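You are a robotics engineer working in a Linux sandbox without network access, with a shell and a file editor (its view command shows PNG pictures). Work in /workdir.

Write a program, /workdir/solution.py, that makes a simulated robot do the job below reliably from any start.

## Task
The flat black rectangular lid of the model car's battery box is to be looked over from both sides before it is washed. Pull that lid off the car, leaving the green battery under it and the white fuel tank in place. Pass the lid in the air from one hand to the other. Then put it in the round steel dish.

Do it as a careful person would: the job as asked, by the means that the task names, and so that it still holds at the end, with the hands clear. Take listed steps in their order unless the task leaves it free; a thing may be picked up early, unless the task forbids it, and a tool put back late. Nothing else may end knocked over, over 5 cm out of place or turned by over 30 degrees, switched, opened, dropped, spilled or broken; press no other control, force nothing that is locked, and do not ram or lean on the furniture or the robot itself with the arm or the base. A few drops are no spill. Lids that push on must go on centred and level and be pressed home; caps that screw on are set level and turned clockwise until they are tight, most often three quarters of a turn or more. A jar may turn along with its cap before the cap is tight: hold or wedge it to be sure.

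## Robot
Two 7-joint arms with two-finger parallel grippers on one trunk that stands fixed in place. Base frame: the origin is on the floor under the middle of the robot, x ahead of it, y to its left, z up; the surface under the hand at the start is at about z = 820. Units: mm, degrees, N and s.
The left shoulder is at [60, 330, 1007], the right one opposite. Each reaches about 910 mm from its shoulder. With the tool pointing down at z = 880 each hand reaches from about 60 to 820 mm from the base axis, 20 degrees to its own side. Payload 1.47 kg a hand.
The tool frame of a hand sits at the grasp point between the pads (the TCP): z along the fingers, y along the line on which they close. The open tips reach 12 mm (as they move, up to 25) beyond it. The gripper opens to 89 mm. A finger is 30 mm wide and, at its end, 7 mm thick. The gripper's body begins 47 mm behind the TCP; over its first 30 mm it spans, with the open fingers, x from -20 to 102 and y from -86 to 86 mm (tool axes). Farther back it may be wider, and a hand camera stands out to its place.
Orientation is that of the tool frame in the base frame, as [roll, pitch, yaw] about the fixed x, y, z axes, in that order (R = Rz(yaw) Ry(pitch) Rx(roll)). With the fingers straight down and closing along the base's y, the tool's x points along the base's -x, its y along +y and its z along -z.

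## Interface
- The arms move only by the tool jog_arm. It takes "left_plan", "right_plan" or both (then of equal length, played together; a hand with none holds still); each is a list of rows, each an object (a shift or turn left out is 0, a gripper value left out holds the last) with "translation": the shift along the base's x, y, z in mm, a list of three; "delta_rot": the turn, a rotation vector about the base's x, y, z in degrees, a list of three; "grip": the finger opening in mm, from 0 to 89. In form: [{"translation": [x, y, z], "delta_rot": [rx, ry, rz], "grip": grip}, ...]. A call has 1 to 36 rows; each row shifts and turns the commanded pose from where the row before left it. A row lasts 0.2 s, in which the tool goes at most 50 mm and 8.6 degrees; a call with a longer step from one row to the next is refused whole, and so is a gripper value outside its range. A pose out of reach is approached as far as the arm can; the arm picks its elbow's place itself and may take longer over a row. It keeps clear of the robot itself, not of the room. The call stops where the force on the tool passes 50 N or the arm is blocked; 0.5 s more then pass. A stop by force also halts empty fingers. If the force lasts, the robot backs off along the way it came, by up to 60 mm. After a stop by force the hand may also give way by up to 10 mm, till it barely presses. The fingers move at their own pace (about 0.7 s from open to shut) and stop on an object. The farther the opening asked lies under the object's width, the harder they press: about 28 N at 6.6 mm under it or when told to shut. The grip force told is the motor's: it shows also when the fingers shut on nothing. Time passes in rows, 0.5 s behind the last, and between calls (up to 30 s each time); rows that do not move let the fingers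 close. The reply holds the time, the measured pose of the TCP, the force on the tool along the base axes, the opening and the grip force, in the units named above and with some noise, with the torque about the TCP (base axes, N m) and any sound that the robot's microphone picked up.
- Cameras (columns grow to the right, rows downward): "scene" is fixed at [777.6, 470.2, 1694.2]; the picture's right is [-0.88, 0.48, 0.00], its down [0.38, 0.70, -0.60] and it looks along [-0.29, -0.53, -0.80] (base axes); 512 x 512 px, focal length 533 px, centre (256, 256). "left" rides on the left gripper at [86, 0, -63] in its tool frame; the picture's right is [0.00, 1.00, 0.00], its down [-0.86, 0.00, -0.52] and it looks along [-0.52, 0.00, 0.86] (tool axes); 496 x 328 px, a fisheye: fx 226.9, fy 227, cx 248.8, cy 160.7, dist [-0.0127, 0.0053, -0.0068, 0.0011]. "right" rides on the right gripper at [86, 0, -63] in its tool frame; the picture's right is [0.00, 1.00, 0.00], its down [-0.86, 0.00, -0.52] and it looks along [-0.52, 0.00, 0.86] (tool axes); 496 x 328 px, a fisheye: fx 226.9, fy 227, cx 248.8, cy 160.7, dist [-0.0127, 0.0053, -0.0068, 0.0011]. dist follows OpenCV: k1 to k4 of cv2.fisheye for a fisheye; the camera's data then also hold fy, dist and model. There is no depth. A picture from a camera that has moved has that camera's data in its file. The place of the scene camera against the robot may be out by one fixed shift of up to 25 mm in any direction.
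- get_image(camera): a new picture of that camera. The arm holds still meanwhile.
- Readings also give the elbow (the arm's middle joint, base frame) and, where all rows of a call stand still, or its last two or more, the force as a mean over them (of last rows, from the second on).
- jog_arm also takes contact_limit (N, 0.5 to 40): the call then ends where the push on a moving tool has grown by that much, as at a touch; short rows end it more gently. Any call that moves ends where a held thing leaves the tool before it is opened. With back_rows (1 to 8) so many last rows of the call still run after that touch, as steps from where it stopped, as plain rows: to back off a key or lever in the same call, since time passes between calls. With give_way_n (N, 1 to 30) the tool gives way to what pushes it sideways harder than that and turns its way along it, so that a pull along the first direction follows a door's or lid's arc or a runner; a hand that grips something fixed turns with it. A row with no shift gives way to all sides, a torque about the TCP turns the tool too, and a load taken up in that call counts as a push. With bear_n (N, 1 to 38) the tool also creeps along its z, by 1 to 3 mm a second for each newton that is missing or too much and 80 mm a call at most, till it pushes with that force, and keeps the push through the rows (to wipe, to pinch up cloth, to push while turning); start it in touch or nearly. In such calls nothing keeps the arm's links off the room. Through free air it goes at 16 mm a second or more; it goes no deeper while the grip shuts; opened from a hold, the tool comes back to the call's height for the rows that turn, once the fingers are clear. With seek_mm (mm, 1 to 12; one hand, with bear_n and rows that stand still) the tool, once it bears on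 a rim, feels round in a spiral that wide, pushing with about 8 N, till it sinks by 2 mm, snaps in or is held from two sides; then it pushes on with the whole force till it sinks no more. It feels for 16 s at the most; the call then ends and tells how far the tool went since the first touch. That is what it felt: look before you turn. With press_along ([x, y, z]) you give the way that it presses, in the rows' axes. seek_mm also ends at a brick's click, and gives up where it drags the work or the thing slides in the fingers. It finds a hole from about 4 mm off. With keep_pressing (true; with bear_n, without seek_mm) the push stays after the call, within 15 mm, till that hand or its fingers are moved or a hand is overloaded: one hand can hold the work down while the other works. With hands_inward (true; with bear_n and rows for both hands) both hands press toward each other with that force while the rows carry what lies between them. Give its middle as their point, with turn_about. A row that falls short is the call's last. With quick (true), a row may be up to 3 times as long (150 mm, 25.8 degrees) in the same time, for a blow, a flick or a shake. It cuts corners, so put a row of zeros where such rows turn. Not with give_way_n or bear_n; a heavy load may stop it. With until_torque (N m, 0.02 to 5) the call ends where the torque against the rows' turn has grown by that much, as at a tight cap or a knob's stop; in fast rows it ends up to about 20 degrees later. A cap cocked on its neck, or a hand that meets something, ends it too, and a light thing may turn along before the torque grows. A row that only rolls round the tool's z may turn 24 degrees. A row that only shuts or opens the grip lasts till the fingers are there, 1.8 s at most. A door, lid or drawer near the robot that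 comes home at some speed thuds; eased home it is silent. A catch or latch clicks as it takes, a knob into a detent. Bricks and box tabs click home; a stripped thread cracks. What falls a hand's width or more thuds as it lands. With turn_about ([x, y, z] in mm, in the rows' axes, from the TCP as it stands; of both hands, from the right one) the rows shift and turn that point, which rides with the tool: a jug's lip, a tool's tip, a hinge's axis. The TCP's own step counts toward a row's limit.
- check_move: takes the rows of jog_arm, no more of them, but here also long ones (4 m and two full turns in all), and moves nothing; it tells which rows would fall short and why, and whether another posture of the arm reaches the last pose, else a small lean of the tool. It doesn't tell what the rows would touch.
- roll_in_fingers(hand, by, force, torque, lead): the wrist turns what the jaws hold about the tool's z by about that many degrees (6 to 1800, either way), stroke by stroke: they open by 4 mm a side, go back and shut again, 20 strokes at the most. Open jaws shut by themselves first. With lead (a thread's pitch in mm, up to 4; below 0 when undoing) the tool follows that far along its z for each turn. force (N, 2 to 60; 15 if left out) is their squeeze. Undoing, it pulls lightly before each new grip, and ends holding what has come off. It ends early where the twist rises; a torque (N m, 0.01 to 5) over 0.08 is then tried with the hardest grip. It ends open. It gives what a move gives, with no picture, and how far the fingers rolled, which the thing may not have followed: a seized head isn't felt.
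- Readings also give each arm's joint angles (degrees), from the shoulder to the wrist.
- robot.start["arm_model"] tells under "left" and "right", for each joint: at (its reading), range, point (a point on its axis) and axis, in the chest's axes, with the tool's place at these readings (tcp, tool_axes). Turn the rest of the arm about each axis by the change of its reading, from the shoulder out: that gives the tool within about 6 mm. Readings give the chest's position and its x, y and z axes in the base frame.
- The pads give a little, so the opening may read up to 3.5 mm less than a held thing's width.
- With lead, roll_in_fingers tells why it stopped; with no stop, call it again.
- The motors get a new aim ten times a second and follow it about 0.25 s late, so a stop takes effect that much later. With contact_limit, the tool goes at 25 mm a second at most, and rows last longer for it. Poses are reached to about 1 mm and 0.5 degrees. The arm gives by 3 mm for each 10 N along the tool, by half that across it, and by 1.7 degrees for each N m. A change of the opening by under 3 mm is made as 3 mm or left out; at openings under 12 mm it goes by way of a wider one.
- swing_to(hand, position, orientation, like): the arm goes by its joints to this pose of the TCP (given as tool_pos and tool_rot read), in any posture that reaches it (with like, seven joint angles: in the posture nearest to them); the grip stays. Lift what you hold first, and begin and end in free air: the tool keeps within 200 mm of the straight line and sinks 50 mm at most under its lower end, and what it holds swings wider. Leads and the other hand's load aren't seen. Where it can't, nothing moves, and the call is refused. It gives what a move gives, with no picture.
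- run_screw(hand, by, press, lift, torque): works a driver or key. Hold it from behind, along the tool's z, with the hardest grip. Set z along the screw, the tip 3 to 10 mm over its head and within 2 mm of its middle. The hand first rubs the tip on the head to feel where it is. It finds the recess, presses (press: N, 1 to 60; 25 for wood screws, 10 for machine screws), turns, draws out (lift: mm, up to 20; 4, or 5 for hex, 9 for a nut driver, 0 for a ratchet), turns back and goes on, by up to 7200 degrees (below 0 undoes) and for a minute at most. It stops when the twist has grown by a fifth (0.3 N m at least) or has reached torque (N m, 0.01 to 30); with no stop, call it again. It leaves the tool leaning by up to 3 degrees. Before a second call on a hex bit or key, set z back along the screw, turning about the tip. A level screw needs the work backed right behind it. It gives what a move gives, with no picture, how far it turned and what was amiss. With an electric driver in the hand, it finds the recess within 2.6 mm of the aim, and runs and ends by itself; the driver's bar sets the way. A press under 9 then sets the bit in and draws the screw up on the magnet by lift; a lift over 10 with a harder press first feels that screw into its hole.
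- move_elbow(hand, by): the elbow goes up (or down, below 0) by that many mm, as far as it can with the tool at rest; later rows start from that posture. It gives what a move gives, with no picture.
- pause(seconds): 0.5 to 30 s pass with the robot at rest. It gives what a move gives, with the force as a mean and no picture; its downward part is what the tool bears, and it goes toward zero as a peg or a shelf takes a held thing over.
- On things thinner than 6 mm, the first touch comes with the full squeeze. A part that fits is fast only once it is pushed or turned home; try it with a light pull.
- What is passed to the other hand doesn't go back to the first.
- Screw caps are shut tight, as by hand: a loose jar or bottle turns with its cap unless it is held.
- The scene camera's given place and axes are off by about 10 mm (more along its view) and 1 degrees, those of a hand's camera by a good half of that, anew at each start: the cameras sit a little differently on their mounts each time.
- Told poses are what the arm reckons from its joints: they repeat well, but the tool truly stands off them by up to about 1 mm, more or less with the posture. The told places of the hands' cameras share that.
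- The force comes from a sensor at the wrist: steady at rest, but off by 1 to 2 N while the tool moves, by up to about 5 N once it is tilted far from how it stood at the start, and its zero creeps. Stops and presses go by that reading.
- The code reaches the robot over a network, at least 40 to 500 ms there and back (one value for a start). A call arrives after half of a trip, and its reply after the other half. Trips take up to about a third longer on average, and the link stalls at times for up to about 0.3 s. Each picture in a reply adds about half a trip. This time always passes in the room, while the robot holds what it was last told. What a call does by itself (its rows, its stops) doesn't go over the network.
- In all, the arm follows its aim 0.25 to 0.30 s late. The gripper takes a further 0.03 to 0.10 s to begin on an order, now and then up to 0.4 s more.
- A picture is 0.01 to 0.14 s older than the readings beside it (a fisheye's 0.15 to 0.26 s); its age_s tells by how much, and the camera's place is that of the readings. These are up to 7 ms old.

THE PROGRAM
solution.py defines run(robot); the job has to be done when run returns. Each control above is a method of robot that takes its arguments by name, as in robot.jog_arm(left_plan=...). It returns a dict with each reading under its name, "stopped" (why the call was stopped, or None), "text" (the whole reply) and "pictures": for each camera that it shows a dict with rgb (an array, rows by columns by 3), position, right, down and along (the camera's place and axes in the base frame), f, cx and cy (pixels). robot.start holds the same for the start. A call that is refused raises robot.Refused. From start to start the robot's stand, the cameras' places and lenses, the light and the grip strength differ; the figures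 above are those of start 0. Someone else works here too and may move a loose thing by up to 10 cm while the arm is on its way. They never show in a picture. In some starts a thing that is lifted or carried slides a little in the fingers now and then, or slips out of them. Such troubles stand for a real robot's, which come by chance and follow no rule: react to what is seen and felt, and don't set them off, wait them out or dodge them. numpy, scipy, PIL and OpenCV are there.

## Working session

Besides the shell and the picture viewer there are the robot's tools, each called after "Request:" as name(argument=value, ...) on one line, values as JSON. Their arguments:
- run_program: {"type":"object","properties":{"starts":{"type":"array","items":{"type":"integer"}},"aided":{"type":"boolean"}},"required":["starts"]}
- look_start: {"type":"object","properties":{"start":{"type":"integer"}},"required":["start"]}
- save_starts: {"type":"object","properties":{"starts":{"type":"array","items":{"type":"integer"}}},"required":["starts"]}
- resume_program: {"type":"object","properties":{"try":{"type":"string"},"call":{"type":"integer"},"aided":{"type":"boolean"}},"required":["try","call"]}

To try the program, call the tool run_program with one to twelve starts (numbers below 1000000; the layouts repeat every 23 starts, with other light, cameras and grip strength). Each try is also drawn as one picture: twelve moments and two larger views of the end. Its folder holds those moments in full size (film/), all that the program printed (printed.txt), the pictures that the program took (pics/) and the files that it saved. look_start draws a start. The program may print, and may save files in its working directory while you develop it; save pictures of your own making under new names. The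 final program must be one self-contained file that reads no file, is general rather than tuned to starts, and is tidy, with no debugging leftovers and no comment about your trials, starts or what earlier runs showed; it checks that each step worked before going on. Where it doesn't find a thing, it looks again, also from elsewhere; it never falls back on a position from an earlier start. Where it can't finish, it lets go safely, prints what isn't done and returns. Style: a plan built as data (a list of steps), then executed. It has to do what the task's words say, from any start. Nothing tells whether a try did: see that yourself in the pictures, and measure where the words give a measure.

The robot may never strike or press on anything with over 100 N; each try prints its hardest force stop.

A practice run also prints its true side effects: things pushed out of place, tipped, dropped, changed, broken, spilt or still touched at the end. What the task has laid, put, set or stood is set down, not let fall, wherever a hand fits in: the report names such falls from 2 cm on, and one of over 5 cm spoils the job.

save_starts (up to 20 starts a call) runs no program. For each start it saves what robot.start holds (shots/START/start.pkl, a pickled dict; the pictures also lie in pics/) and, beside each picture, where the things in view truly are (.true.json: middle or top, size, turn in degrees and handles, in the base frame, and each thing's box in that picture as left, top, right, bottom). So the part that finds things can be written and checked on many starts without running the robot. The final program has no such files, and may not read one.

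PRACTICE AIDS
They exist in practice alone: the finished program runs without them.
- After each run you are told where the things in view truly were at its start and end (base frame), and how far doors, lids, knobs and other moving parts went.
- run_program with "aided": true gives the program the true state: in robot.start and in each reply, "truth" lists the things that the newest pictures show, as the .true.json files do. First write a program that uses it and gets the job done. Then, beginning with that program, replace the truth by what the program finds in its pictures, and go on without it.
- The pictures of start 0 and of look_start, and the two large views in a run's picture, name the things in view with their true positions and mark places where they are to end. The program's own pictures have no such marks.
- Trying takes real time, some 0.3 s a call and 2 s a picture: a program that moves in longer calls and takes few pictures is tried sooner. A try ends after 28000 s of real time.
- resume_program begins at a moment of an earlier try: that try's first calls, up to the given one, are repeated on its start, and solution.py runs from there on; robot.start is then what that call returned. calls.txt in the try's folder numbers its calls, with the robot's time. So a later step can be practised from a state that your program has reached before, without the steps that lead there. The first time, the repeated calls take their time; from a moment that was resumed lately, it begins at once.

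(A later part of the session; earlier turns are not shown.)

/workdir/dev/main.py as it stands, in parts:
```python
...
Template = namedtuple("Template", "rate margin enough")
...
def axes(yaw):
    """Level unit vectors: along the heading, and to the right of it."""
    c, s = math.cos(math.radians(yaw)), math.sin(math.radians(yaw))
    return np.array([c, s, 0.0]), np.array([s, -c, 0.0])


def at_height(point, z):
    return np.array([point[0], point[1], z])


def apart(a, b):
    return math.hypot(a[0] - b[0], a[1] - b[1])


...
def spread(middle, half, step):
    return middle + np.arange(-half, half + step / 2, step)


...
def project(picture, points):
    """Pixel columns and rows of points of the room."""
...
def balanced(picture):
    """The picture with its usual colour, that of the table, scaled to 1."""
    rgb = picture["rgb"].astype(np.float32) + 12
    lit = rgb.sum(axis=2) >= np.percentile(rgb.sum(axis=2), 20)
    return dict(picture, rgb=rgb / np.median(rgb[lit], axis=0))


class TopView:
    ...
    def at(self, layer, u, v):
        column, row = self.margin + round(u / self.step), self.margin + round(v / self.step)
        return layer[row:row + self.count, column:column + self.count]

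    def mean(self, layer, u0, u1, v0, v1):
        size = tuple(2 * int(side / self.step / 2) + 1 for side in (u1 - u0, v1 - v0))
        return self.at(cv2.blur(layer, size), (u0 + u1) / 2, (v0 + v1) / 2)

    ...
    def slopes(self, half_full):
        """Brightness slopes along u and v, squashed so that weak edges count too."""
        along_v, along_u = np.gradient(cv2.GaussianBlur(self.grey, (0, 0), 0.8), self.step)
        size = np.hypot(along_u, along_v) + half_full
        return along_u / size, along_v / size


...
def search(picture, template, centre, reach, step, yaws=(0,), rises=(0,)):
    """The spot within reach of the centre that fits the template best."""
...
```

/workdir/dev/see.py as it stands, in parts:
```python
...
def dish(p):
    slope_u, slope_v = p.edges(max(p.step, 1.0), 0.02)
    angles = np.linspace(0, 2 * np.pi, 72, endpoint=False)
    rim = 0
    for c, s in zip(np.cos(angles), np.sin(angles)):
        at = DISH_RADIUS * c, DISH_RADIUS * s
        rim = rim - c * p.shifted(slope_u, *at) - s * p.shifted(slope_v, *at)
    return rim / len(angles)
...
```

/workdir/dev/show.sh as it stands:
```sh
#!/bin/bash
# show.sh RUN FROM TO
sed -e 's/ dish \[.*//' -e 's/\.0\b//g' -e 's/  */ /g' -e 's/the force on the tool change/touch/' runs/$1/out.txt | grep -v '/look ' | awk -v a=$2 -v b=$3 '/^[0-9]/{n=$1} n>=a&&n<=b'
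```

Request:
run_program(starts=[35,7,46,47], aided=true)

```text
start 35: the program ran to its end; ended at 75 s after 46 calls; force stops 0; side effects: none; picture: runs/018_start35/film.png
truly, at the start (base frame, mm): model car middle [741.0, 128.0, 880.0], turned -57.0 degrees; battery box lid middle [717.0, 110.0, 860.0], turned -57.0 degrees; steel parts dish middle [500.0, 0.0, 832.0], turned -90.0 degrees; front foam wheel middle [616.0, 173.0, 850.0], turned -57.0 degrees; front left steering knuckle middle [624.0, 178.0, 850.0], turned to -0.0 degrees (shut -18.0, open 18.0); pinion gear middle [654.0, 39.0, 824.0], turned -90.0 degrees; clutch shoe middle [667.0, -4.0, 822.0], turned -51.0 degrees
truly, at the end (base frame, mm): model car middle [742.0, 127.0, 880.0], turned -57.0 degrees; battery box lid middle [500.0, -6.0, 831.0], turned -89.0 degrees; steel parts dish middle [500.0, 0.0, 832.0], turned -90.0 degrees; front foam wheel middle [617.0, 172.0, 850.0], turned -57.0 degrees; front left steering knuckle middle [625.0, 177.0, 850.0], turned to -0.1 degrees (shut -18.0, open 18.0); front left suspension arm middle [653.0, 188.0, 841.0], turned to -0.0 degrees (shut 0.0, open 4.0); front left tie rod middle [670.0, 168.0, 849.0], turned to 0.1 degrees (shut -20.0, open 20.0); exhaust coupler middle [655.0, 115.0, 833.0], turned -90.0 degrees; front belt pulley middle [672.0, 136.0, 842.0], turned to 2.9 degrees (shut 0.0, open 360.0); exhaust coupler middle [667.0, 100.0, 833.0], turned -90.0 degrees
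truly, parts that move: front left steering knuckle turns from -18 (shut) to 18 (open) degrees: -0 at the start, -0.1 to -0 on the way, -0.1 at the end; tank lid turns from 0 (shut) to 85 (open) degrees: -0 at the start, -0 to -0 on the way, -0 at the end; front belt pulley turns from 0 (shut) to 360 (open) degrees: 1.4 at the start, 1.4 to 3.6 on the way, 2.9 at the end; front left tie rod turns from -20 (shut) to 20 (open) degrees: 0 at the start, 0 to 0.1 on the way, 0.1 at the end; front left suspension arm turns from 0 (shut) to 4 (open) degrees: -0 at the start, -0 to -0 on the way, -0 at the end; front right tie rod turns from -20 (shut) to 20 (open) degrees: 0 at the start, 0 to 0 on the way, 0 at the end; receiver switch slides from 0 (shut) to 6 (open) mm: 0 at the start, 0 to 0 on the way, 0 at the end; rear belt pulley turns from 0 (shut) to 360 (open) degrees: 1.9 at the start, 1.9 to 1.9 on the way, 1.9 at the end
Done: the lid lies in the dish.

start 7: the program ran to its end; ended at 77 s after 46 calls; force stops 0; side effects: none; picture: runs/018_start7/film.png
truly, at the start (base frame, mm): model car middle [741.0, 128.0, 880.0], turned -57.0 degrees; battery box lid middle [717.0, 110.0, 860.0], turned -57.0 degrees; steel parts dish middle [500.0, 0.0, 832.0], turned -90.0 degrees; front foam wheel middle [616.0, 173.0, 850.0], turned -57.0 degrees; front left steering knuckle middle [624.0, 178.0, 850.0], turned to -0.0 degrees (shut -18.0, open 18.0)
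truly, at the end (base frame, mm): model car middle [742.0, 127.0, 880.0], turned -57.0 degrees; battery box lid middle [515.0, -1.0, 831.0], turned -89.0 degrees; steel parts dish middle [500.0, 0.0, 832.0], turned -90.0 degrees; front foam wheel middle [617.0, 172.0, 850.0], turned -57.0 degrees; front left steering knuckle middle [625.0, 178.0, 850.0], turned to -0.1 degrees (shut -18.0, open 18.0); front left suspension arm middle [652.0, 188.0, 841.0], turned to -0.0 degrees (shut 0.0, open 4.0); front left tie rod middle [670.0, 168.0, 849.0], turned to 0.1 degrees (shut -20.0, open 20.0); exhaust coupler middle [655.0, 115.0, 833.0], turned -90.0 degrees; front belt pulley middle [671.0, 137.0, 842.0], turned to 2.2 degrees (shut 0.0, open 360.0); exhaust coupler middle [667.0, 100.0, 833.0], turned -90.0 degrees
truly, parts that move: front left steering knuckle turns from -18 (shut) to 18 (open) degrees: -0 at the start, -0.1 to -0 on the way, -0.1 at the end; tank lid turns from 0 (shut) to 85 (open) degrees: -0 at the start, -0 to -0 on the way, -0 at the end; front belt pulley turns from 0 (shut) to 360 (open) degrees: 1.4 at the start, 1.4 to 2.5 on the way, 2.2 at the end; front left tie rod turns from -20 (shut) to 20 (open) degrees: 0 at the start, 0 to 0.1 on the way, 0.1 at the end; rear belt pulley turns from 0 (shut) to 360 (open) degrees: 1.9 at the start, 1.9 to 1.9 on the way, 1.9 at the end; brake lever turns from 0 (shut) to 25 (open) degrees: -0 at the start, -0 to -0 on the way, -0 at the end; front right tie rod turns from -20 (shut) to 20 (open) degrees: 0 at the start, 0 to 0 on the way, 0 at the end; front left suspension arm turns from 0 (shut) to 4 (open) degrees: -0 at the start, -0 to -0 on the way, -0 at the end
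Done: the lid lies in the dish.

start 46: the program ran to its end; ended at 87 s after 49 calls; force stops 0; side effects: none; picture: runs/018_start46/film.png
truly, at the start (base frame, mm): model car middle [691.0, 78.0, 880.0], turned -57.0 degrees; battery box lid middle [667.0, 60.0, 860.0], turned -57.0 degrees; steel parts dish middle [450.0, -50.0, 832.0], turned -90.0 degrees; front foam wheel middle [566.0, 123.0, 850.0], turned -57.0 degrees; front left steering knuckle middle [574.0, 128.0, 850.0], turned to -0.0 degrees (shut -18.0, open 18.0); front left suspension arm middle [602.0, 139.0, 841.0], turned to -0.0 degrees (shut 0.0, open 4.0); front left tie rod middle [620.0, 118.0, 849.0], turned to 0.0 degrees (shut -20.0, open 20.0); front belt pulley middle [621.0, 87.0, 842.0], turned to 1.4 degrees (shut 0.0, open 360.0); exhaust coupler middle [605.0, 65.0, 833.0], turned -90.0 degrees; exhaust coupler middle [617.0, 50.0, 833.0], turned -90.0 degrees; exhaust coupler middle [631.0, 33.0, 833.0], turned -90.0 degrees; pinion gear middle [604.0, -11.0, 824.0], turned -90.0 degrees; clutch nut middle [619.0, 4.0, 830.0], turned -80.0 degrees; tank lid middle [701.0, 95.0, 877.0], turned to -0.0 degrees (shut 0.0, open 85.0); front right suspension arm middle [675.0, 186.0, 841.0], turned to -0.0 degrees (shut 0.0, open 4.0); clutch shoe middle [617.0, -54.0, 822.0], turned -51.0 degrees
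truly, at the end (base frame, mm): model car middle [692.0, 77.0, 880.0], turned -57.0 degrees; battery box lid middle [452.0, -45.0, 831.0], turned -90.0 degrees; steel parts dish middle [450.0, -50.0, 832.0], turned -90.0 degrees; front foam wheel middle [566.0, 123.0, 850.0], turned -57.0 degrees; front left steering knuckle middle [575.0, 128.0, 850.0], turned to -0.1 degrees (shut -18.0, open 18.0); front left suspension arm middle [602.0, 139.0, 841.0], turned to -0.0 degrees (shut 0.0, open 4.0); front left tie rod middle [620.0, 118.0, 849.0], turned to 0.1 degrees (shut -20.0, open 20.0); nitro engine middle [652.0, -237.0, 865.0], turned -110.0 degrees; front belt pulley middle [621.0, 87.0, 842.0], turned to 1.8 degrees (shut 0.0, open 360.0); exhaust coupler middle [605.0, 65.0, 833.0], turned -90.0 degrees; front right suspension arm middle [675.0, 186.0, 841.0], turned to -0.0 degrees (shut 0.0, open 4.0); exhaust coupler middle [617.0, 50.0, 833.0], turned -90.0 degrees; front right steering knuckle middle [693.0, 205.0, 850.0], turned to -0.1 degrees (shut -18.0, open 18.0); front right tie rod middle [689.0, 163.0, 849.0], turned to 0.1 degrees (shut -20.0, open 20.0); clutch shoe middle [617.0, -54.0, 822.0], turned -51.0 degrees; front foam wheel middle [701.0, 210.0, 850.0], turned -57.0 degrees
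truly, parts that move: front left steering knuckle turns from -18 (shut) to 18 (open) degrees: -0 at the start, -0.1 to -0 on the way, -0.1 at the end; front left suspension arm turns from 0 (shut) to 4 (open) degrees: -0 at the start, -0 to -0 on the way, -0 at the end; front left tie rod turns from -20 (shut) to 20 (open) degrees: 0 at the start, 0 to 0.1 on the way, 0.1 at the end; front belt pulley turns from 0 (shut) to 360 (open) degrees: 1.4 at the start, 1.4 to 2.3 on the way, 1.8 at the end; tank lid turns from 0 (shut) to 85 (open) degrees: -0 at the start, -0 to -0 on the way, -0 at the end; front right suspension arm turns from 0 (shut) to 4 (open) degrees: -0 at the start, -0 to -0 on the way, -0 at the end; brake lever turns from 0 (shut) to 25 (open) degrees: -0 at the start, -0 to -0 on the way, -0 at the end; receiver switch slides from 0 (shut) to 6 (open) mm: 0 at the start, 0 to 0 on the way, 0 at the end
Done: the lid lies in the dish.

start 47: the program ran to its end; ended at 86 s after 46 calls; force stops 0; side effects: none; picture: runs/018_start47/film.png
truly, at the start (base frame, mm): model car middle [741.0, 128.0, 880.0], turned -57.0 degrees; battery box lid middle [717.0, 110.0, 860.0], turned -57.0 degrees; steel parts dish middle [500.0, 0.0, 832.0], turned -90.0 degrees; front foam wheel middle [616.0, 173.0, 850.0], turned -57.0 degrees; front left suspension arm middle [652.0, 189.0, 841.0], turned to -0.0 degrees (shut 0.0, open 4.0); clutch shoe middle [667.0, -4.0, 822.0], turned -51.0 degrees
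truly, at the end (base frame, mm): model car middle [742.0, 127.0, 880.0], turned -57.0 degrees; battery box lid middle [500.0, -3.0, 831.0], turned -89.0 degrees; steel parts dish middle [500.0, 0.0, 832.0], turned -90.0 degrees; front foam wheel middle [616.0, 172.0, 850.0], turned -57.0 degrees; front left steering knuckle middle [624.0, 178.0, 850.0], turned to -0.1 degrees (shut -18.0, open 18.0); front left suspension arm middle [652.0, 189.0, 841.0], turned to -0.0 degrees (shut 0.0, open 4.0); front left tie rod middle [670.0, 168.0, 849.0], turned to 0.1 degrees (shut -20.0, open 20.0); exhaust coupler middle [655.0, 115.0, 833.0], turned -90.0 degrees; front belt pulley middle [671.0, 137.0, 842.0], turned to 1.6 degrees (shut 0.0, open 360.0); exhaust coupler middle [667.0, 100.0, 833.0], turned -90.0 degrees
truly, parts that move: front left suspension arm turns from 0 (shut) to 4 (open) degrees: -0 at the start, -0 to -0 on the way, -0 at the end; tank lid turns from 0 (shut) to 85 (open) degrees: -0 at the start, -0 to -0 on the way, -0 at the end; front belt pulley turns from 0 (shut) to 360 (open) degrees: 1.4 at the start, 1.1 to 3.2 on the way, 1.6 at the end; front left tie rod turns from -20 (shut) to 20 (open) degrees: 0 at the start, 0 to 0.1 on the way, 0.1 at the end; rear belt pulley turns from 0 (shut) to 360 (open) degrees: 1.9 at the start, 1.9 to 1.9 on the way, 1.9 at the end; front left steering knuckle turns from -18 (shut) to 18 (open) degrees: -0 at the start, -0.1 to -0 on the way, -0.1 at the end; receiver switch slides from 0 (shut) to 6 (open) mm: 0 at the start, 0 to 0 on the way, 0 at the end; front right tie rod turns from -20 (shut) to 20 (open) degrees: 0 at the start, 0 to 0 on the way, 0 at the end
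Done: the lid lies in the dish.
```

```bash
cd /workdir && dev/show.sh 018_start7 0 80; grep -h -E "fit pic" runs/018_*/out.txt
```

```text
 see dish pic 0 0.76 [505. -5. 845.] 0
 see car pic 1 0.91 [704.5 98.8 861.5] 126
3 t3.9 park_right/park/go r [ 329.3 -259.9 1078.7] F [-0.3 -0.8 0.2] gap 88.8 lid [717, 110, 860] -57 0
4 t8 measure_lid/look_from/go l [703.8 99.9 985.5] F [-0.5 -0.4 -0.5] gap 88.8 lid [717, 110, 860] -57 0
 see car pic 2 0.69 [708.9 92.1 861.5] 123
 see seated_lid pic 2 0.86 [716.7 118.6 861.5] 123
 see seated_lid pic 2 0.82 [716.9 118.4 861.5] 123
7 t10.1 measure_lid/go l [708.9 113.9 964.7] F [ 0.7 -0.3 0.1] gap 88.8 lid [717, 110, 860] -57 0
8 t11.2 measure_lid/look_from/go l [709.6 113.2 924.2] F [ 0. -0.1 0.4] gap 88.8 lid [717, 110, 860] -57 0
 see seated_lid pic 3 0.88 [716.9 118.4 861.5] 123
 see seated_lid pic 3 0.84 [716.9 118.4 861.5] 122.5
11 t17.4 measure_lid/look_from/go l [709.7 112.4 923.9] F [0.2 0. 0. ] gap 88.8 lid [717, 110, 860] -57 0
 see seated_lid pic 4 0.89 [718.9 104.2 861.5] 123
 see seated_lid pic 4 0.87 [718.7 104.5 861.5] 124.5
14 t19.9 pull_lid_off/take_from_above/go l [701.5 120. 906.5] F [0.3 0. 0.3] gap 16.8 lid [717, 110, 860] -57 0
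15 t24.6 pull_lid_off/take_from_above/feel l [701.8 119.8 886. ] F [0. 0.1 1. ] gap 16.8 STOP touch lid [718, 110, 860] -57 0
16 t25.6 pull_lid_off/take_from_above/take l [701. 118.8 885.5] F [-1.5 -1.2 0.2] gap 7.3 lid [718, 110, 860] -57 0
17 t27 pull_lid_off/carry/go l [702. 120.7 893. ] F [ 0.2 -0.2 0.1] gap 7.3 ['heard: pop'] lid [719, 112, 868] -57 1
18 t28.4 pull_lid_off/carry/go l [686.4 108.5 893.3] F [0.3 0.4 0. ] gap 7.3 lid [703, 100, 868] -57 1
19 t30.6 pull_lid_off/feel l [686.5 108.5 888. ] F [0.2 0.1 1.1] gap 7.3 STOP touch lid [703, 99, 862] -57 2
20 t31.6 pull_lid_off/release l [686.5 108.5 887.9] F [ 0. -0.1 0.4] gap 16.8 lid [705, 100, 862] -56 5
21 t32.4 pull_lid_off/rise_to/go l [686.4 108.1 907.5] F [ 0.2 -0.1 -0.2] gap 16.8 lid [705, 100, 862] -56 5
22 t33.1 pick_lid_up/take_from_above/go l [693.1 115.7 908.1] F [-0.4 -0.5 0.2] gap 38.9 lid [705, 100, 862] -56 5
23 t39.5 pick_lid_up/take_from_above/feel l [693.6 116.3 876.7] F [-0.3 0.1 0.9] gap 38.9 STOP touch lid [705, 101, 862] -56 5
24 t40.7 pick_lid_up/take_from_above/take l [693.8 116.4 877.3] F [0.7 0.4 1.9] gap 28.8 lid [705, 100, 862] -56 4
25 t42.1 pick_lid_up/feel l [693.6 115.8 896.2] F [ 0.1 -0.1 0. ] gap 28.8 lid [705, 100, 881] -56 4
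26 t43.8 offer_lid/carry/go l [575.2 81.6 896. ] F [-0.1 -0.4 0.2] gap 28.8 lid [587, 65, 881] -56 4
27 t45.8 offer_lid/carry/go l [586.1 88.2 917.6] F [-0.1 -0.1 0. ] gap 28.8 lid [587, 64, 910] -90 23
28 t49 pass_lid/go r [ 585.4 -57.8 1019. ] F [-1. -2.4 1.2] gap 50.1 lid [587, 65, 910] -90 23
29 t50.3 pass_lid/go r [586.3 2.8 957.3] F [-0.8 -2.3 1.1] gap 50.1 lid [587, 65, 910] -90 23
30 t52.7 pass_lid/feel r [586.5 34.4 927. ] F [-0.8 -2.9 1.2] gap 50.1 lid [587, 65, 910] -90 23
31 t54.5 pass_lid/take r [586.7 34.3 927.2] F [-0.5 -3. 1.1] gap 28.8 lid [587, 65, 910] -90 23
32 t55.5 pass_lid/release l [586.3 88.5 917.8] F [0. 0.1 0.2] gap 38.4 lid [587, 65, 910] -90 23
33 t56.7 withdraw_left/go l [586.1 100.1 951. ] F [ 0.2 0.4 -0.4] gap 38.4 lid [587, 65, 910] -90 23
34 t57.7 withdraw_left/park/rise_to/go l [586.2 100.7 984.6] F [ 0.3 0.2 -0.2] gap 38.4 lid [587, 65, 910] -90 23
35 t60.5 withdraw_left/park/go l [ 330.4 259.7 1079.7] F [-0.2 -0.5 -0.3] gap 38.4 lid [587, 65, 910] -90 23
36 t61.9 bring_over_dish/carry/go r [505.2 -37.8 899.3] F [-0.7 -2.4 1.3] gap 28.8 lid [506, -8, 883] -90 23
 see dish pic 5 0.51 [514. -0.5 845. ] 0
39 t64 set_lid_down/carry/go r [513.6 -27.4 883.3] F [-1.1 -2.4 1.4] gap 28.8 lid [514, 3, 866] -90 23
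40 t69.2 set_lid_down/feel r [514.3 -27.3 859.4] F [-0.9 -2.4 1.9] gap 28.8 STOP touch lid [514, 3, 843] -90 23
41 t70.2 set_lid_down/release r [514.2 -27.3 859.3] F [-1. -2.3 1.3] gap 38.4 lid [515, -1, 831] -89 0
42 t71.6 set_lid_down/rise_to/go r [513.3 -27.7 929.4] F [-1.1 -2.5 1.1] gap 38.4 lid [515, -1, 831] -89 0
 see dish pic 6 0.60 [503.5 -18.5 833. ] 0
 fit pic 6 0.81 [514.9 -6.2 868.8] 93 roll 6
45 t74.8 park_right/park/rise_to/go r [514. -27.6 985.2] F [-1.2 -2.5 1.1] gap 38.4 lid [515, -1, 831] -89 0
46 t77 park_right/park/go r [ 329.6 -261.2 1078.3] F [ 0.1 0.2 -0.1] gap 38.4 lid [515, -1, 831] -89 0
PRINT Done: the lid lies in the dish.
  fit pic 6 0.88 [500.6 -11.7 845.4] 91 roll 6
  fit pic 7 0.87 [454.3 -40.1 844.6] 90 roll 0
  fit pic 6 0.88 [502.7  -4.4 835.6] 93 roll 9
  fit pic 6 0.81 [514.9  -6.2 868.8] 93 roll 6
```

View /workdir/runs/018_start7/film.png

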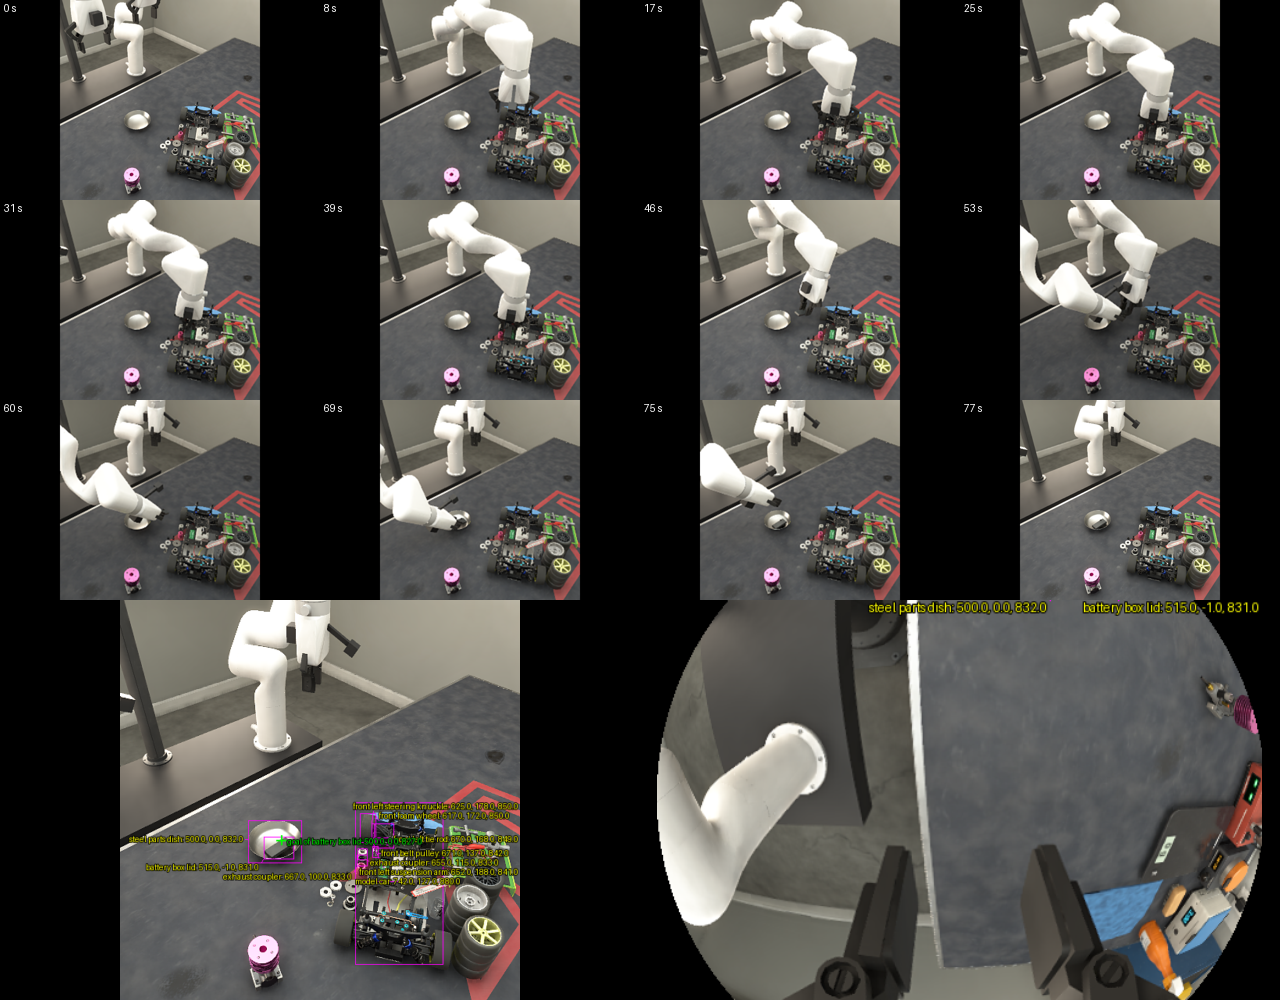

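```bash
cd /workdir && cat > dev/t_dish.py <<'E'
import sys,pickle,glob; sys.path.insert(0,'dev')
import numpy as np, cv2, main as M
def draw(run,idx):
    L=pickle.load(open(f'runs/{run}/log.pkl','rb')); e=L[idx]; p=M.balanced(e['pic'])
    d=[t for t in e['rep']['truth'] if t['name']=='steel parts dish'][0]; c=M.at_height(np.array(d['centre']),845)
    s=M.search(p,M.DISH,c,130,1.5,rises=M.spread(0,12,4))
    im=cv2.resize(e['pic']['rgb'],None,fx=1.3,fy=1.3)[:,:,::-1].copy()
    for cc,col in ((c,(0,255,0)),(s.place,(0,0,255))):
        P=np.array([cc+57.5*M.axes(a)[0] for a in range(0,360,10)]); x,y=M.project(p,P)
        for a,b in zip(x,y): cv2.circle(im,(int(a*1.3),int(b*1.3)),1,col,-1)
    print(run,idx,s.score,s.place-c)
    return im
if __name__=='__main__':
    cv2.imwrite('view/a.png',np.vstack([np.hstack([draw('018_start7',5),draw('018_start7',6)]),np.hstack([draw('018_start35',5),draw('018_start35',6)])]))
E
python3 dev/t_dish.py
```

```text
018_start7 5 0.5261648394821479 [15.  -1.5  0. ]
018_start7 6 0.6041806245988345 [  3. -18. -12.]
018_start35 5 0.5251594797931397 [ 1.5 -6.   0. ]
018_start35 6 0.4367627377819803 [ 0. -6.  0.]
```

View /workdir/view/a.png

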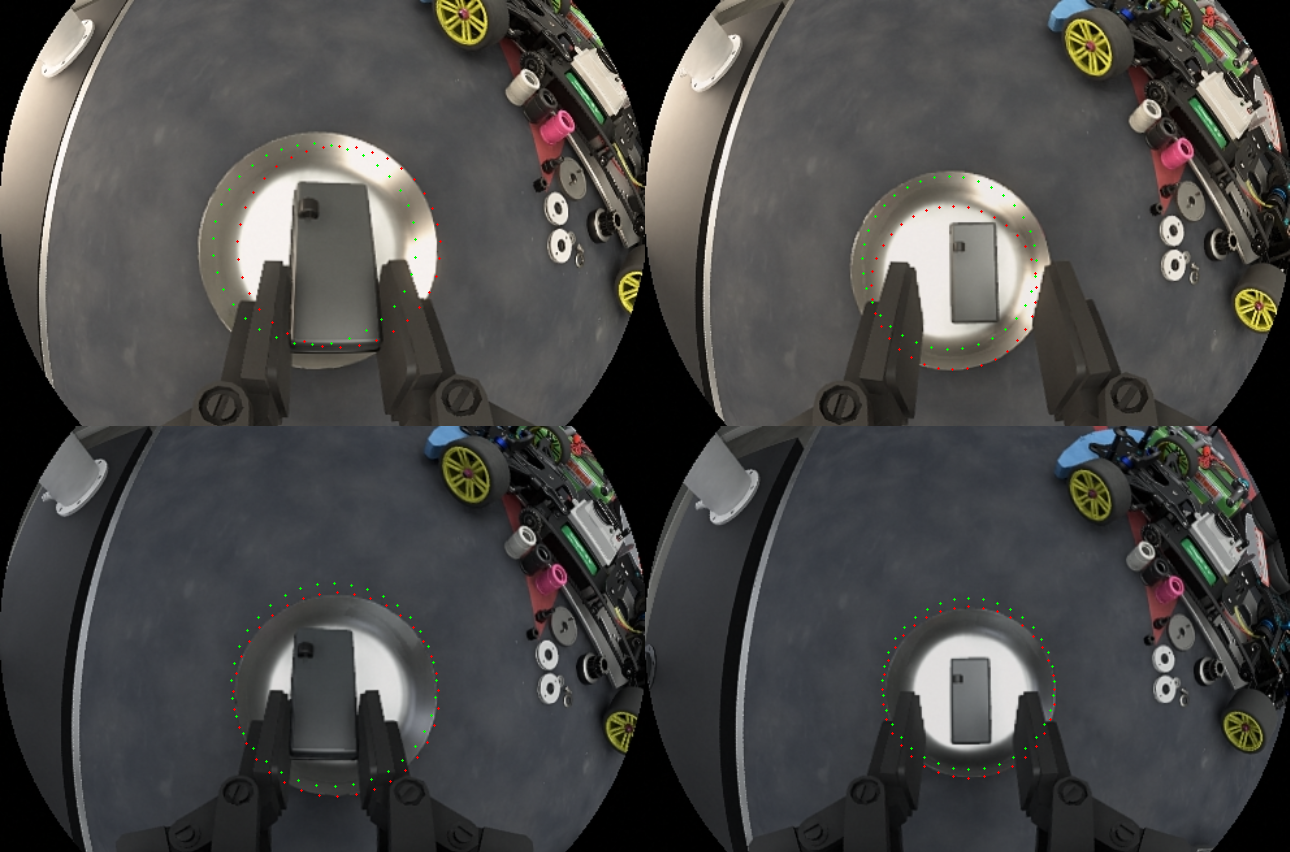

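```bash
cd /workdir && cat > dev/t_dish2.py <<'E'
import sys,pickle,glob; sys.path.insert(0,'dev')
import numpy as np, cv2, main as M
from multiprocessing import Pool
cv2.setNumThreads(1)
np.set_printoptions(precision=1,suppress=True)
def one(f):
    try: L=pickle.load(open(f,'rb'))
    except Exception: return ''
    o=''
    for i,e in enumerate(L):
        if not isinstance(e,dict) or e.get('cam')!='right' or e.get('tag')!='look_at_dish': continue
        p=M.balanced(e['pic'])
        d=[t for t in e['rep']['truth'] if t['name']=='steel parts dish']
        if not d: continue
        c=M.at_height(np.array(d[0]['centre']),845)
        s=M.search(p,M.DISH,c,40,1.5,rises=M.spread(0,36,3))
        o+=f" | {s.score:.2f} {s.place-c}"
    return f.split('/')[1]+o+'\n' if o else ''
with Pool(2) as p: print(''.join(p.map(one,sorted(glob.glob('runs/*/log.pkl')))))
E
python3 dev/t_dish2.py; ls runs | sed 's/_start.*//' | uniq -c
```

```text
016_start5 | 0.65 [-4.5 -3.   9. ] | 0.66 [-6. -3.  9.] | 0.58 [  7.5   3.  -27. ]
016_start6 | 0.73 [ 0.  -1.5  3. ] | 0.65 [ 0.  -1.5  3. ]
016_start8 | 0.67 [-1.5  3.  -3. ] | 0.70 [-1.5  3.  -3. ]
018_start35 | 0.56 [ 0. -6. -3.] | 0.46 [ 12.    1.5 -36. ]
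018_start46 | 0.73 [ 3.  6. -9.] | 0.65 [ 1.5  6.  -9. ] | 0.60 [ 3.  6. -6.]
018_start47 | 0.56 [ 1.5 -1.5 -9. ] | 0.39 [ 1.5 -1.5 -6. ]
018_start7 | 0.67 [ 1.5 -6.  27. ] | 0.72 [ 1.5 -6.  27. ]

      1 003
      1 004
      1 005
      1 006
      1 007
      1 008
      1 009
     12 010
      2 011
      8 012
      2 013
     12 014
      2 015
      8 016
     12 017
      4 018
```

```bash
cd /workdir && python3 - <<'E'
import pickle,glob,collections
seen=collections.defaultdict(list)
for f in sorted(glob.glob('runs/*/log.pkl')):
    try: L=pickle.load(open(f,'rb'))
    except Exception as e: continue
    r=f.split('/')[1]
    c=collections.Counter((e.get('cam'),e.get('tag')) for e in L if isinstance(e,dict))
    seen[r[:3]].append((r[9:],dict(c)))
for k,v in seen.items(): print(k,[a for a,b in v],v[0][1])
E
```

```text
004 ['0'] {('left', 'y0z1010'): 1, ('left', 'y-20z960'): 1, ('left', 'y-57z950'): 1, ('left', 'y0z950'): 1, ('left', 'y33z980'): 1, ('left', 'y33z950'): 1, ('left', 'y75z950'): 1, ('left', 'y123z950'): 1, ('left', 'y170z950'): 1, ('scene', ''): 1}
005 ['0'] {('left', 'first'): 1, ('left', '(0, 0, 80, 33, 0, 0)'): 1, ('left', '(0, 40, 70, 33, 0, 0)'): 1, ('left', '(30, 40, 70, 33, 0, 0)'): 1, ('left', '(-30, 40, 70, 33, 0, 0)'): 1, ('left', '(0, 0, 55, 33, 0, 0)'): 1, ('left', '(25, 0, 55, 33, 0, 0)'): 1, ('left', '(-25, 0, 55, 33, 0, 0)'): 1, ('left', '(0, -30, 55, 33, -20, 0)'): 1, ('left', '(0, -30, 50, 33, -35, 0)'): 1, ('left', '(0, 20, 60, 33, 15, 0)'): 1, ('left', '(0, 0, 60, 33, 0, 20)'): 1, ('left', '(0, 0, 60, 33, 0, -20)'): 1, ('left', '(0, 0, 60, 75, 0, 0)'): 1, ('left', '(0, 0, 60, 123, 0, 0)'): 1, ('left', '(30, 0, 60, 123, 0, 0)'): 1, ('left', '(0, -25, 60, 123, 0, 0)'): 1, ('left', '(0, -25, 60, 123, -20, 0)'): 1, ('left', '(0, 0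, 60, 170, 0, 0)'): 1, ('left', '(0, 0, 60, 213, 0, 0)'): 1, ('left', '(0, -30, 55, 213, 0, 0)'): 1, ('left', '(0, -30, 55, 213, -15, 0)'): 1, ('left', '(0, -30, 55, 213, -30, 0)'): 1, ('left', '(25, -30, 55, 213, -30, 0)'): 1, ('left', '(-25, -30, 55, 213, -30, 0)'): 1, ('left', '(0, -45, 40, 213, -30, 0)'): 1, ('left', '(0, 0, 60, 260, 0, 0)'): 1, ('left', '(0, 0, 60, 303, 0, 0)'): 1, ('left', '(-30, 0, 60, 303, 0, 0)'): 1, ('scene', ''): 1}
006 ['0'] {}
007 ['0'] {('left', 'above nub'): 1, ('left', 'at nub'): 1, ('left', 'gripped'): 1, ('left', 'pulled'): 1, ('left', 'up'): 1}
008 ['2'] {('right', 'side'): 1, ('scene', ''): 2, ('right', 'front'): 1, ('right', 'front30'): 1}
009 ['2'] {('left', 'over'): 1, ('left', 'gripped'): 1, ('left', 'up'): 1, ('left', 'meeting'): 1, ('right', 'far'): 1, ('right', 'near'): 1, ('left', 'near'): 1, ('right', 'at'): 1, ('scene', 'at'): 1, ('right', 'both'): 1, ('right', 'passed'): 1, ('right', 'over dish'): 1, ('right', 'down'): 1, ('scene', 'down'): 1, ('right', 'end'): 1}
010 ['1', '10', '11', '12', '13', '3', '4', '5', '6', '7', '8', '9'] {('left', 'over'): 1, ('left', 'gripped'): 1, ('left', 'up'): 1, ('left', 'meeting'): 1, ('right', 'far'): 1, ('right', 'near'): 1, ('left', 'near'): 1, ('right', 'at'): 1, ('right', 'both'): 1, ('right', 'passed'): 1, ('right', 'over dish'): 1, ('right', 'down'): 1, ('right', 'end'): 1}
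011 ['10', '7'] {('left', 'over'): 1, ('left', 'gripped'): 1, ('left', 'rested'): 1, ('left', 'regripped'): 1, ('left', 'end'): 1}
012 ['14', '15', '16', '17', '18', '23', '26', '29'] {('left', 'high'): 1, ('left', 'low123'): 1, ('left', 'low303'): 1, ('left', 'rested'): 1, ('left', 'regripped'): 1, ('left', 'find'): 1, ('left', 'near1'): 1, ('left', 'near2'): 1, ('right', 'dish'): 1, ('scene', 'end'): 1}
013 ['19', '20'] {('left', 'find'): 2, ('left', 'look_from'): 3, ('right', 'bring_over_dish'): 1, ('right', 'check_lid_in_dish'): 1}
014 ['10', '21', '22', '24', '25', '27', '28', '30', '31', '32', '33', '7'] {('left', 'find'): 2, ('left', 'look_from'): 3, ('right', 'bring_over_dish'): 1, ('right', 'check_lid_in_dish'): 1}
016 ['0', '1', '2', '3', '4', '5', '6', '8'] {('left', 'find'): 2, ('left', 'look_from'): 78}
017 ['34', '35', '36', '37', '38', '39', '40', '41', '42', '43', '44', '45'] {('left', 'find'): 2, ('left', 'look_from'): 3, ('right', 'lost'): 1, ('right', 'look_from'): 6}
018 ['35', '46', '47', '7'] {('left', 'find'): 2, ('left', 'look_from'): 3, ('right', 'look_at_dish'): 2}
```

```bash
cd /workdir && cat > dev/t_dish2.py <<'E'
import sys,pickle,glob; sys.path.insert(0,'dev')
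import numpy as np, cv2, main as M
from multiprocessing import Pool
cv2.setNumThreads(1)
np.set_printoptions(precision=1,suppress=True)
R=M.DISH_RADIUS
def rate2(view):
    along_u, along_v = view.slopes(0.02)
    ways = [M.axes(angle)[0][:2] for angle in range(0, 360, 5)]
    def ring(r): 
        U=[(view.at(along_u,r*c,r*s),view.at(along_v,r*c,r*s),c,s) for c,s in ways]
        return np.mean([(c*a+s*b)**2-(s*a-c*b)**2 for a,b,c,s in U],axis=0)
    bright = view.mean(np.clip(2 * view.grey - 0.6, 0, 1), -38, 38, -38, 38)
    return ring(R)*np.clip(bright/0.12,0,1)
def rate3(view):
    along_u, along_v = view.slopes(0.02)
    ways = [M.axes(angle)[0][:2] for angle in range(0, 360, 5)]
    def ring(r): 
        U=[(view.at(along_u,r*c,r*s),view.at(along_v,r*c,r*s),c,s) for c,s in ways]
        return np.mean([(c*a+s*b)**2-(s*a-c*b)**2 for a,b,c,s in U],axis=0)
    bright = view.mean(np.clip(2 * view.grey - 0.6, 0, 1), -38, 38, -38, 38)
    return (ring(R)-ring(R+6))*np.clip(bright/0.12,0,1)
T=[M.DISH,M.Template(rate2,66,.3),M.Template(rate3,66,.3)]
TAGS=('look_at_dish','over dish','end','dish','bring_over_dish','check_lid_in_dish')
def one(f):
    try: L=pickle.load(open(f,'rb'))
    except Exception: return []
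    o=[]
    for i,e in enumerate(L):
        if not isinstance(e,dict) or e.get('cam')!='right' or e.get('tag') not in TAGS: continue
        p=M.balanced(e['pic'])
        d=[t for t in e['rep'].get('truth',[]) if t['name']=='steel parts dish']
        if not d: continue
        c=M.at_height(np.array(d[0]['centre']),845)
        res=[]
        for t in T:
            res.append([M.search(p,t,c,40,1.5,rises=[r]) for r in M.spread(0,36,3)])
        o.append((f.split('/')[1],i,c,res))
    return o
if __name__=='__main__':
    with Pool(2) as p: A=sum(p.map(one,sorted(glob.glob('runs/01[0-9]*/log.pkl'))),[])
    pickle.dump(A,open('dev/dish.pkl','wb'))
    for n,i,c,res in A:
        s=f'{n[:3]}/{n[9:]:3s}'
        for r in res:
            b=max(r,key=lambda s:s.score); alt=max([x.score for x in r if M.apart(x.place,b.place)>7]+[0])
            s+=' | %.2f %.2f %3.0f %3.0f %3.0f'%(b.score,alt,*(b.place-c))
        print(s)
E
python3 dev/t_dish2.py
```

```text
010/1   | 0.50 0.28   0  -2   3 | 0.37 0.24   0  -2   3 | 0.34 0.23   0  -2   3
010/1   | 0.53 0.52   2  -3   6 | 0.38 0.35   3 -12 -33 | 0.33 0.33   2  -3   6
010/10  | 0.68 0.63  -9   0   3 | 0.52 0.46  -9   0   3 | 0.46 0.42  -9   0   3
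010/10  | 0.68 0.61  -8   0   3 | 0.54 0.48  -8   0   3 | 0.50 0.45  -8   0   3
010/11  | 0.68 0.35  -4   6   3 | 0.49 0.32  -4   6   3 | 0.43 0.26  -4   6   3
010/11  | 0.62 0.55  -4   6   3 | 0.43 0.40  -4   6   3 | 0.39 0.31  -4   6   3
010/12  | 0.54 0.28  -2   9  -9 | 0.36 0.22   0   9  -6 | 0.32 0.18  -2   8  -6
010/12  | 0.55 0.42   0   9  -6 | 0.37 0.33  -2   9  -6 | 0.32 0.27  -2   9  -6
010/13  | 0.62 0.43  -3  -8   3 | 0.47 0.35  -3  -8   3 | 0.46 0.30  -3  -8   3
010/13  | 0.63 0.58  -3  -8   3 | 0.47 0.43  -3  -8   3 | 0.44 0.37  -3  -8   6
010/3   | 0.66 0.37   4   4   6 | 0.50 0.37   4   4   6 | 0.48 0.34   4   3   6
010/3   | 0.56 0.52   4   4   6 | 0.43 0.39   4   4   6 | 0.38 0.30   4   4   6
010/4   | 0.59 0.35   0   0   9 | 0.48 0.34   0   0   9 | 0.45 0.32   0  -2   9
010/4   | 0.62 0.52   0  -2   9 | 0.50 0.41   0  -2  12 | 0.45 0.35   0  -2  12
010/5   | 0.57 0.39  -4  -3   9 | 0.43 0.29  -6  -3   9 | 0.42 0.25  -6  -3   9
010/5   | 0.56 0.56  -4  -3  12 | 0.43 0.42   3   8 -24 | 0.39 0.34  -6  -3  12
010/6   | 0.62 0.33   0  -2   3 | 0.50 0.33   0  -2   3 | 0.45 0.28   0  -3   3
010/6   | 0.64 0.52  -2  -2   3 | 0.46 0.40   0  -2   3 | 0.44 0.32  -2  -2   3
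010/7   | 0.86 0.63  -2  -4  27 | 0.73 0.52  -2  -4  27 | 0.57 0.29  -2  -4  27
010/7   | 0.65 0.58  -3  -4  27 | 0.54 0.50  -3  -4  27 | 0.45 0.37  -3  -4  27
010/8   | 0.72 0.38   0   2   0 | 0.56 0.36  -2   2   0 | 0.54 0.28   0   2   0
010/8   | 0.69 0.47  -2   3  -3 | 0.53 0.41  -2   3   0 | 0.47 0.36  -2   3  -3
010/9   | 0.56 0.38  -6  -2   6 | 0.41 0.25  -6  -2   6 | 0.37 0.25  -6  -2   6
010/9   | 0.55 0.53   4   6 -36 | 0.40 0.39   4   0 -36 | 0.34 0.32  -6  -2   6
012/14  | 0.59 0.47  -3  -2  -6 | 0.45 0.32  -3   0  -6 | 0.40 0.32  -3   0  -6
012/15  | 0.62 0.49  -4   0   3 | 0.45 0.35  -4   0   3 | 0.42 0.29  -4   0   3
012/16  | 0.62 0.51   0   0  12 | 0.47 0.33   0  -2  12 | 0.46 0.29   0   0  12
012/17  | 0.58 0.49  -3  -3   6 | 0.43 0.33  -4  -3   3 | 0.41 0.30  -4  -3   3
012/18  | 0.67 0.51  -2   0   3 | 0.49 0.33  -2   0   6 | 0.42 0.29  -2   0   6
012/23  | 0.60 0.48  -2   4   9 | 0.51 0.35  -2   3   9 | 0.48 0.30  -2   3   9
012/26  | 0.67 0.49   0   0   6 | 0.50 0.35   0   0   6 | 0.44 0.31   0   0   6
012/29  | 0.46 0.42  -8  -2   3 | 0.39 0.28  -8  -2   3 | 0.37 0.27  -8  -2   3
013/19  | 0.53 0.39  -2  -6  -9 | 0.32 0.29  -2  -6  -9 | 0.30 0.26  -2  -4 -12
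013/19  | 0.42 0.39  -2  -6  -9 | 0.28 0.23  -8 -18 -30 | 0.24 0.24   0  -4 -15
013/20  | 0.52 0.43   2  -3  -9 | 0.33 0.32   2  -4  -6 | 0.31 0.26   2  -4  -6
013/20  | 0.45 0.38   2  -3  -6 | 0.32 0.26  -2 -10 -36 | 0.28 0.22  -2 -10 -36
014/10  | 0.70 0.43  -3   0   0 | 0.49 0.35  -3   0   0 | 0.46 0.32  -3   0   0
014/10  | 0.57 0.55   8   9 -36 | 0.41 0.36   8   9 -36 | 0.35 0.35  -6  -8 -33
014/21  | 0.65 0.60  -6  -2  -6 | 0.47 0.40  -6  -2  -6 | 0.45 0.31  -6  -2  -6
014/21  | 0.69 0.43  -6  -2  -6 | 0.48 0.33  -6  -2  -6 | 0.46 0.27  -6  -2  -6
014/21  | 0.60 0.55  -6  -2  -3 | 0.45 0.43  -6  -2  -3 | 0.42 0.35  -6  -2  -3
014/22  | 0.63 0.44   4  -2  -6 | 0.48 0.30   4  -3  -3 | 0.47 0.29   4  -3  -3
014/22  | 0.55 0.44   4  -3  -3 | 0.39 0.37   4  -3  -3 | 0.36 0.31   4  -3  -3
014/24  | 0.60 0.35  -4  -2   9 | 0.37 0.29  -3  -2  12 | 0.34 0.26  -3  -2  12
014/24  | 0.56 0.53   8   6 -24 | 0.42 0.41   4   9 -18 | 0.38 0.32  -3  -4 -36
014/25  | 0.64 0.48   6   2   3 | 0.44 0.29   8   2   3 | 0.44 0.28   6   2   3
014/25  | 0.54 0.54   8  -9 -36 | 0.41 0.39  -2  -8 -33 | 0.35 0.27   8   0   6
014/27  | 0.52 0.36   2  -2  -9 | 0.38 0.28   0  -3  -6 | 0.37 0.30   0  -3  -6
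014/27  | 0.67 0.39   0  -3  -6 | 0.46 0.31   0  -3  -6 | 0.45 0.26   0  -3  -6
014/27  | 0.57 0.47   0  -3  -6 | 0.35 0.34   0  -3  -6 | 0.33 0.28   0  -3  -6
014/28  | 0.65 0.37  -3   3  -3 | 0.48 0.35  -3   3  -3 | 0.48 0.32  -3   2   0
014/28  | 0.65 0.44  -3   3  -3 | 0.47 0.32  -3   2   0 | 0.46 0.27  -3   2   0
014/28  | 0.49 0.46   9  12 -36 | 0.38 0.34  10   2 -36 | 0.31 0.29  -4  -6 -36
014/30  | 0.74 0.44  -2   6  -3 | 0.54 0.34  -2   6  -3 | 0.50 0.27  -2   6  -3
014/30  | 0.57 0.50  -2   4   0 | 0.43 0.39  -2   4   0 | 0.37 0.35  -4  -2 -36
014/31  | 0.72 0.39  -8   0  -9 | 0.52 0.33  -6   0  -6 | 0.48 0.31  -6   0  -6
014/31  | 0.59 0.53  -8   0  -6 | 0.45 0.45   0  10 -36 | 0.41 0.37  -9   0  -6
014/32  | 0.70 0.39  -3   4   0 | 0.49 0.32  -3   4   3 | 0.47 0.29  -3   4   3
014/32  | 0.58 0.56  -3   4   3 | 0.43 0.42  -3   4   3 | 0.39 0.34  -3   4   3
014/33  | 0.67 0.39  -2   4 -12 | 0.53 0.29   0   4 -12 | 0.54 0.30   0   4 -12
014/33  | 0.61 0.36   0   4  -9 | 0.45 0.31   0   4  -9 | 0.36 0.28   0   4  -9
014/7   | 0.69 0.50   2  -6  27 | 0.56 0.37   2  -6  27 | 0.53 0.29   2  -6  27
014/7   | 0.74 0.60   2  -6  27 | 0.59 0.43   2  -6  27 | 0.54 0.35   2  -6  27
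016/5   | 0.65 0.32  -4  -3   9 | 0.48 0.30  -4  -3   9 | 0.44 0.25  -4  -3   9
016/5   | 0.66 0.41  -6  -3   9 | 0.50 0.32  -6  -3   9 | 0.46 0.28  -6  -3   9
016/5   | 0.58 0.57   8   3 -27 | 0.44 0.44   3   6 -21 | 0.39 0.35  -6  -3   9
016/6   | 0.73 0.43   0  -2   3 | 0.54 0.32   0  -2   3 | 0.51 0.28   0  -2   3
016/6   | 0.65 0.59   0  -2   3 | 0.48 0.40   0  -2   3 | 0.46 0.35   0  -2   3
016/8   | 0.67 0.40  -2   3  -3 | 0.56 0.32  -2   3  -3 | 0.55 0.27  -2   2   0
016/8   | 0.70 0.46  -2   3  -3 | 0.57 0.41  -2   3   0 | 0.48 0.31  -2   3   0
018/35  | 0.56 0.39   0  -6  -3 | 0.34 0.33   2  -6   0 | 0.33 0.32   2  -6   0
018/35  | 0.46 0.44  12   2 -36 | 0.41 0.28   0 -15 -36 | 0.32 0.25   0 -15 -36
018/46  | 0.73 0.44   3   6  -9 | 0.53 0.35   3   4  -6 | 0.50 0.26   3   4  -6
018/46  | 0.65 0.43   2   6  -9 | 0.49 0.33   3   6  -6 | 0.49 0.29   3   6  -6
018/46  | 0.60 0.44   3   6  -6 | 0.44 0.35   3   6  -6 | 0.36 0.29   3   6  -6
018/47  | 0.56 0.37   2  -2  -9 | 0.38 0.32   2  -2  -9 | 0.37 0.29   2  -2  -9
018/47  | 0.39 0.33   2  -2  -6 | 0.31 0.26   2 -15 -30 | 0.26 0.24  -2 -15 -27
018/7   | 0.67 0.53   2  -6  27 | 0.57 0.39   2  -6  27 | 0.55 0.27   2  -6  27
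018/7   | 0.72 0.60   2  -6  27 | 0.56 0.43   2  -6  27 | 0.51 0.35   2  -6  27
```

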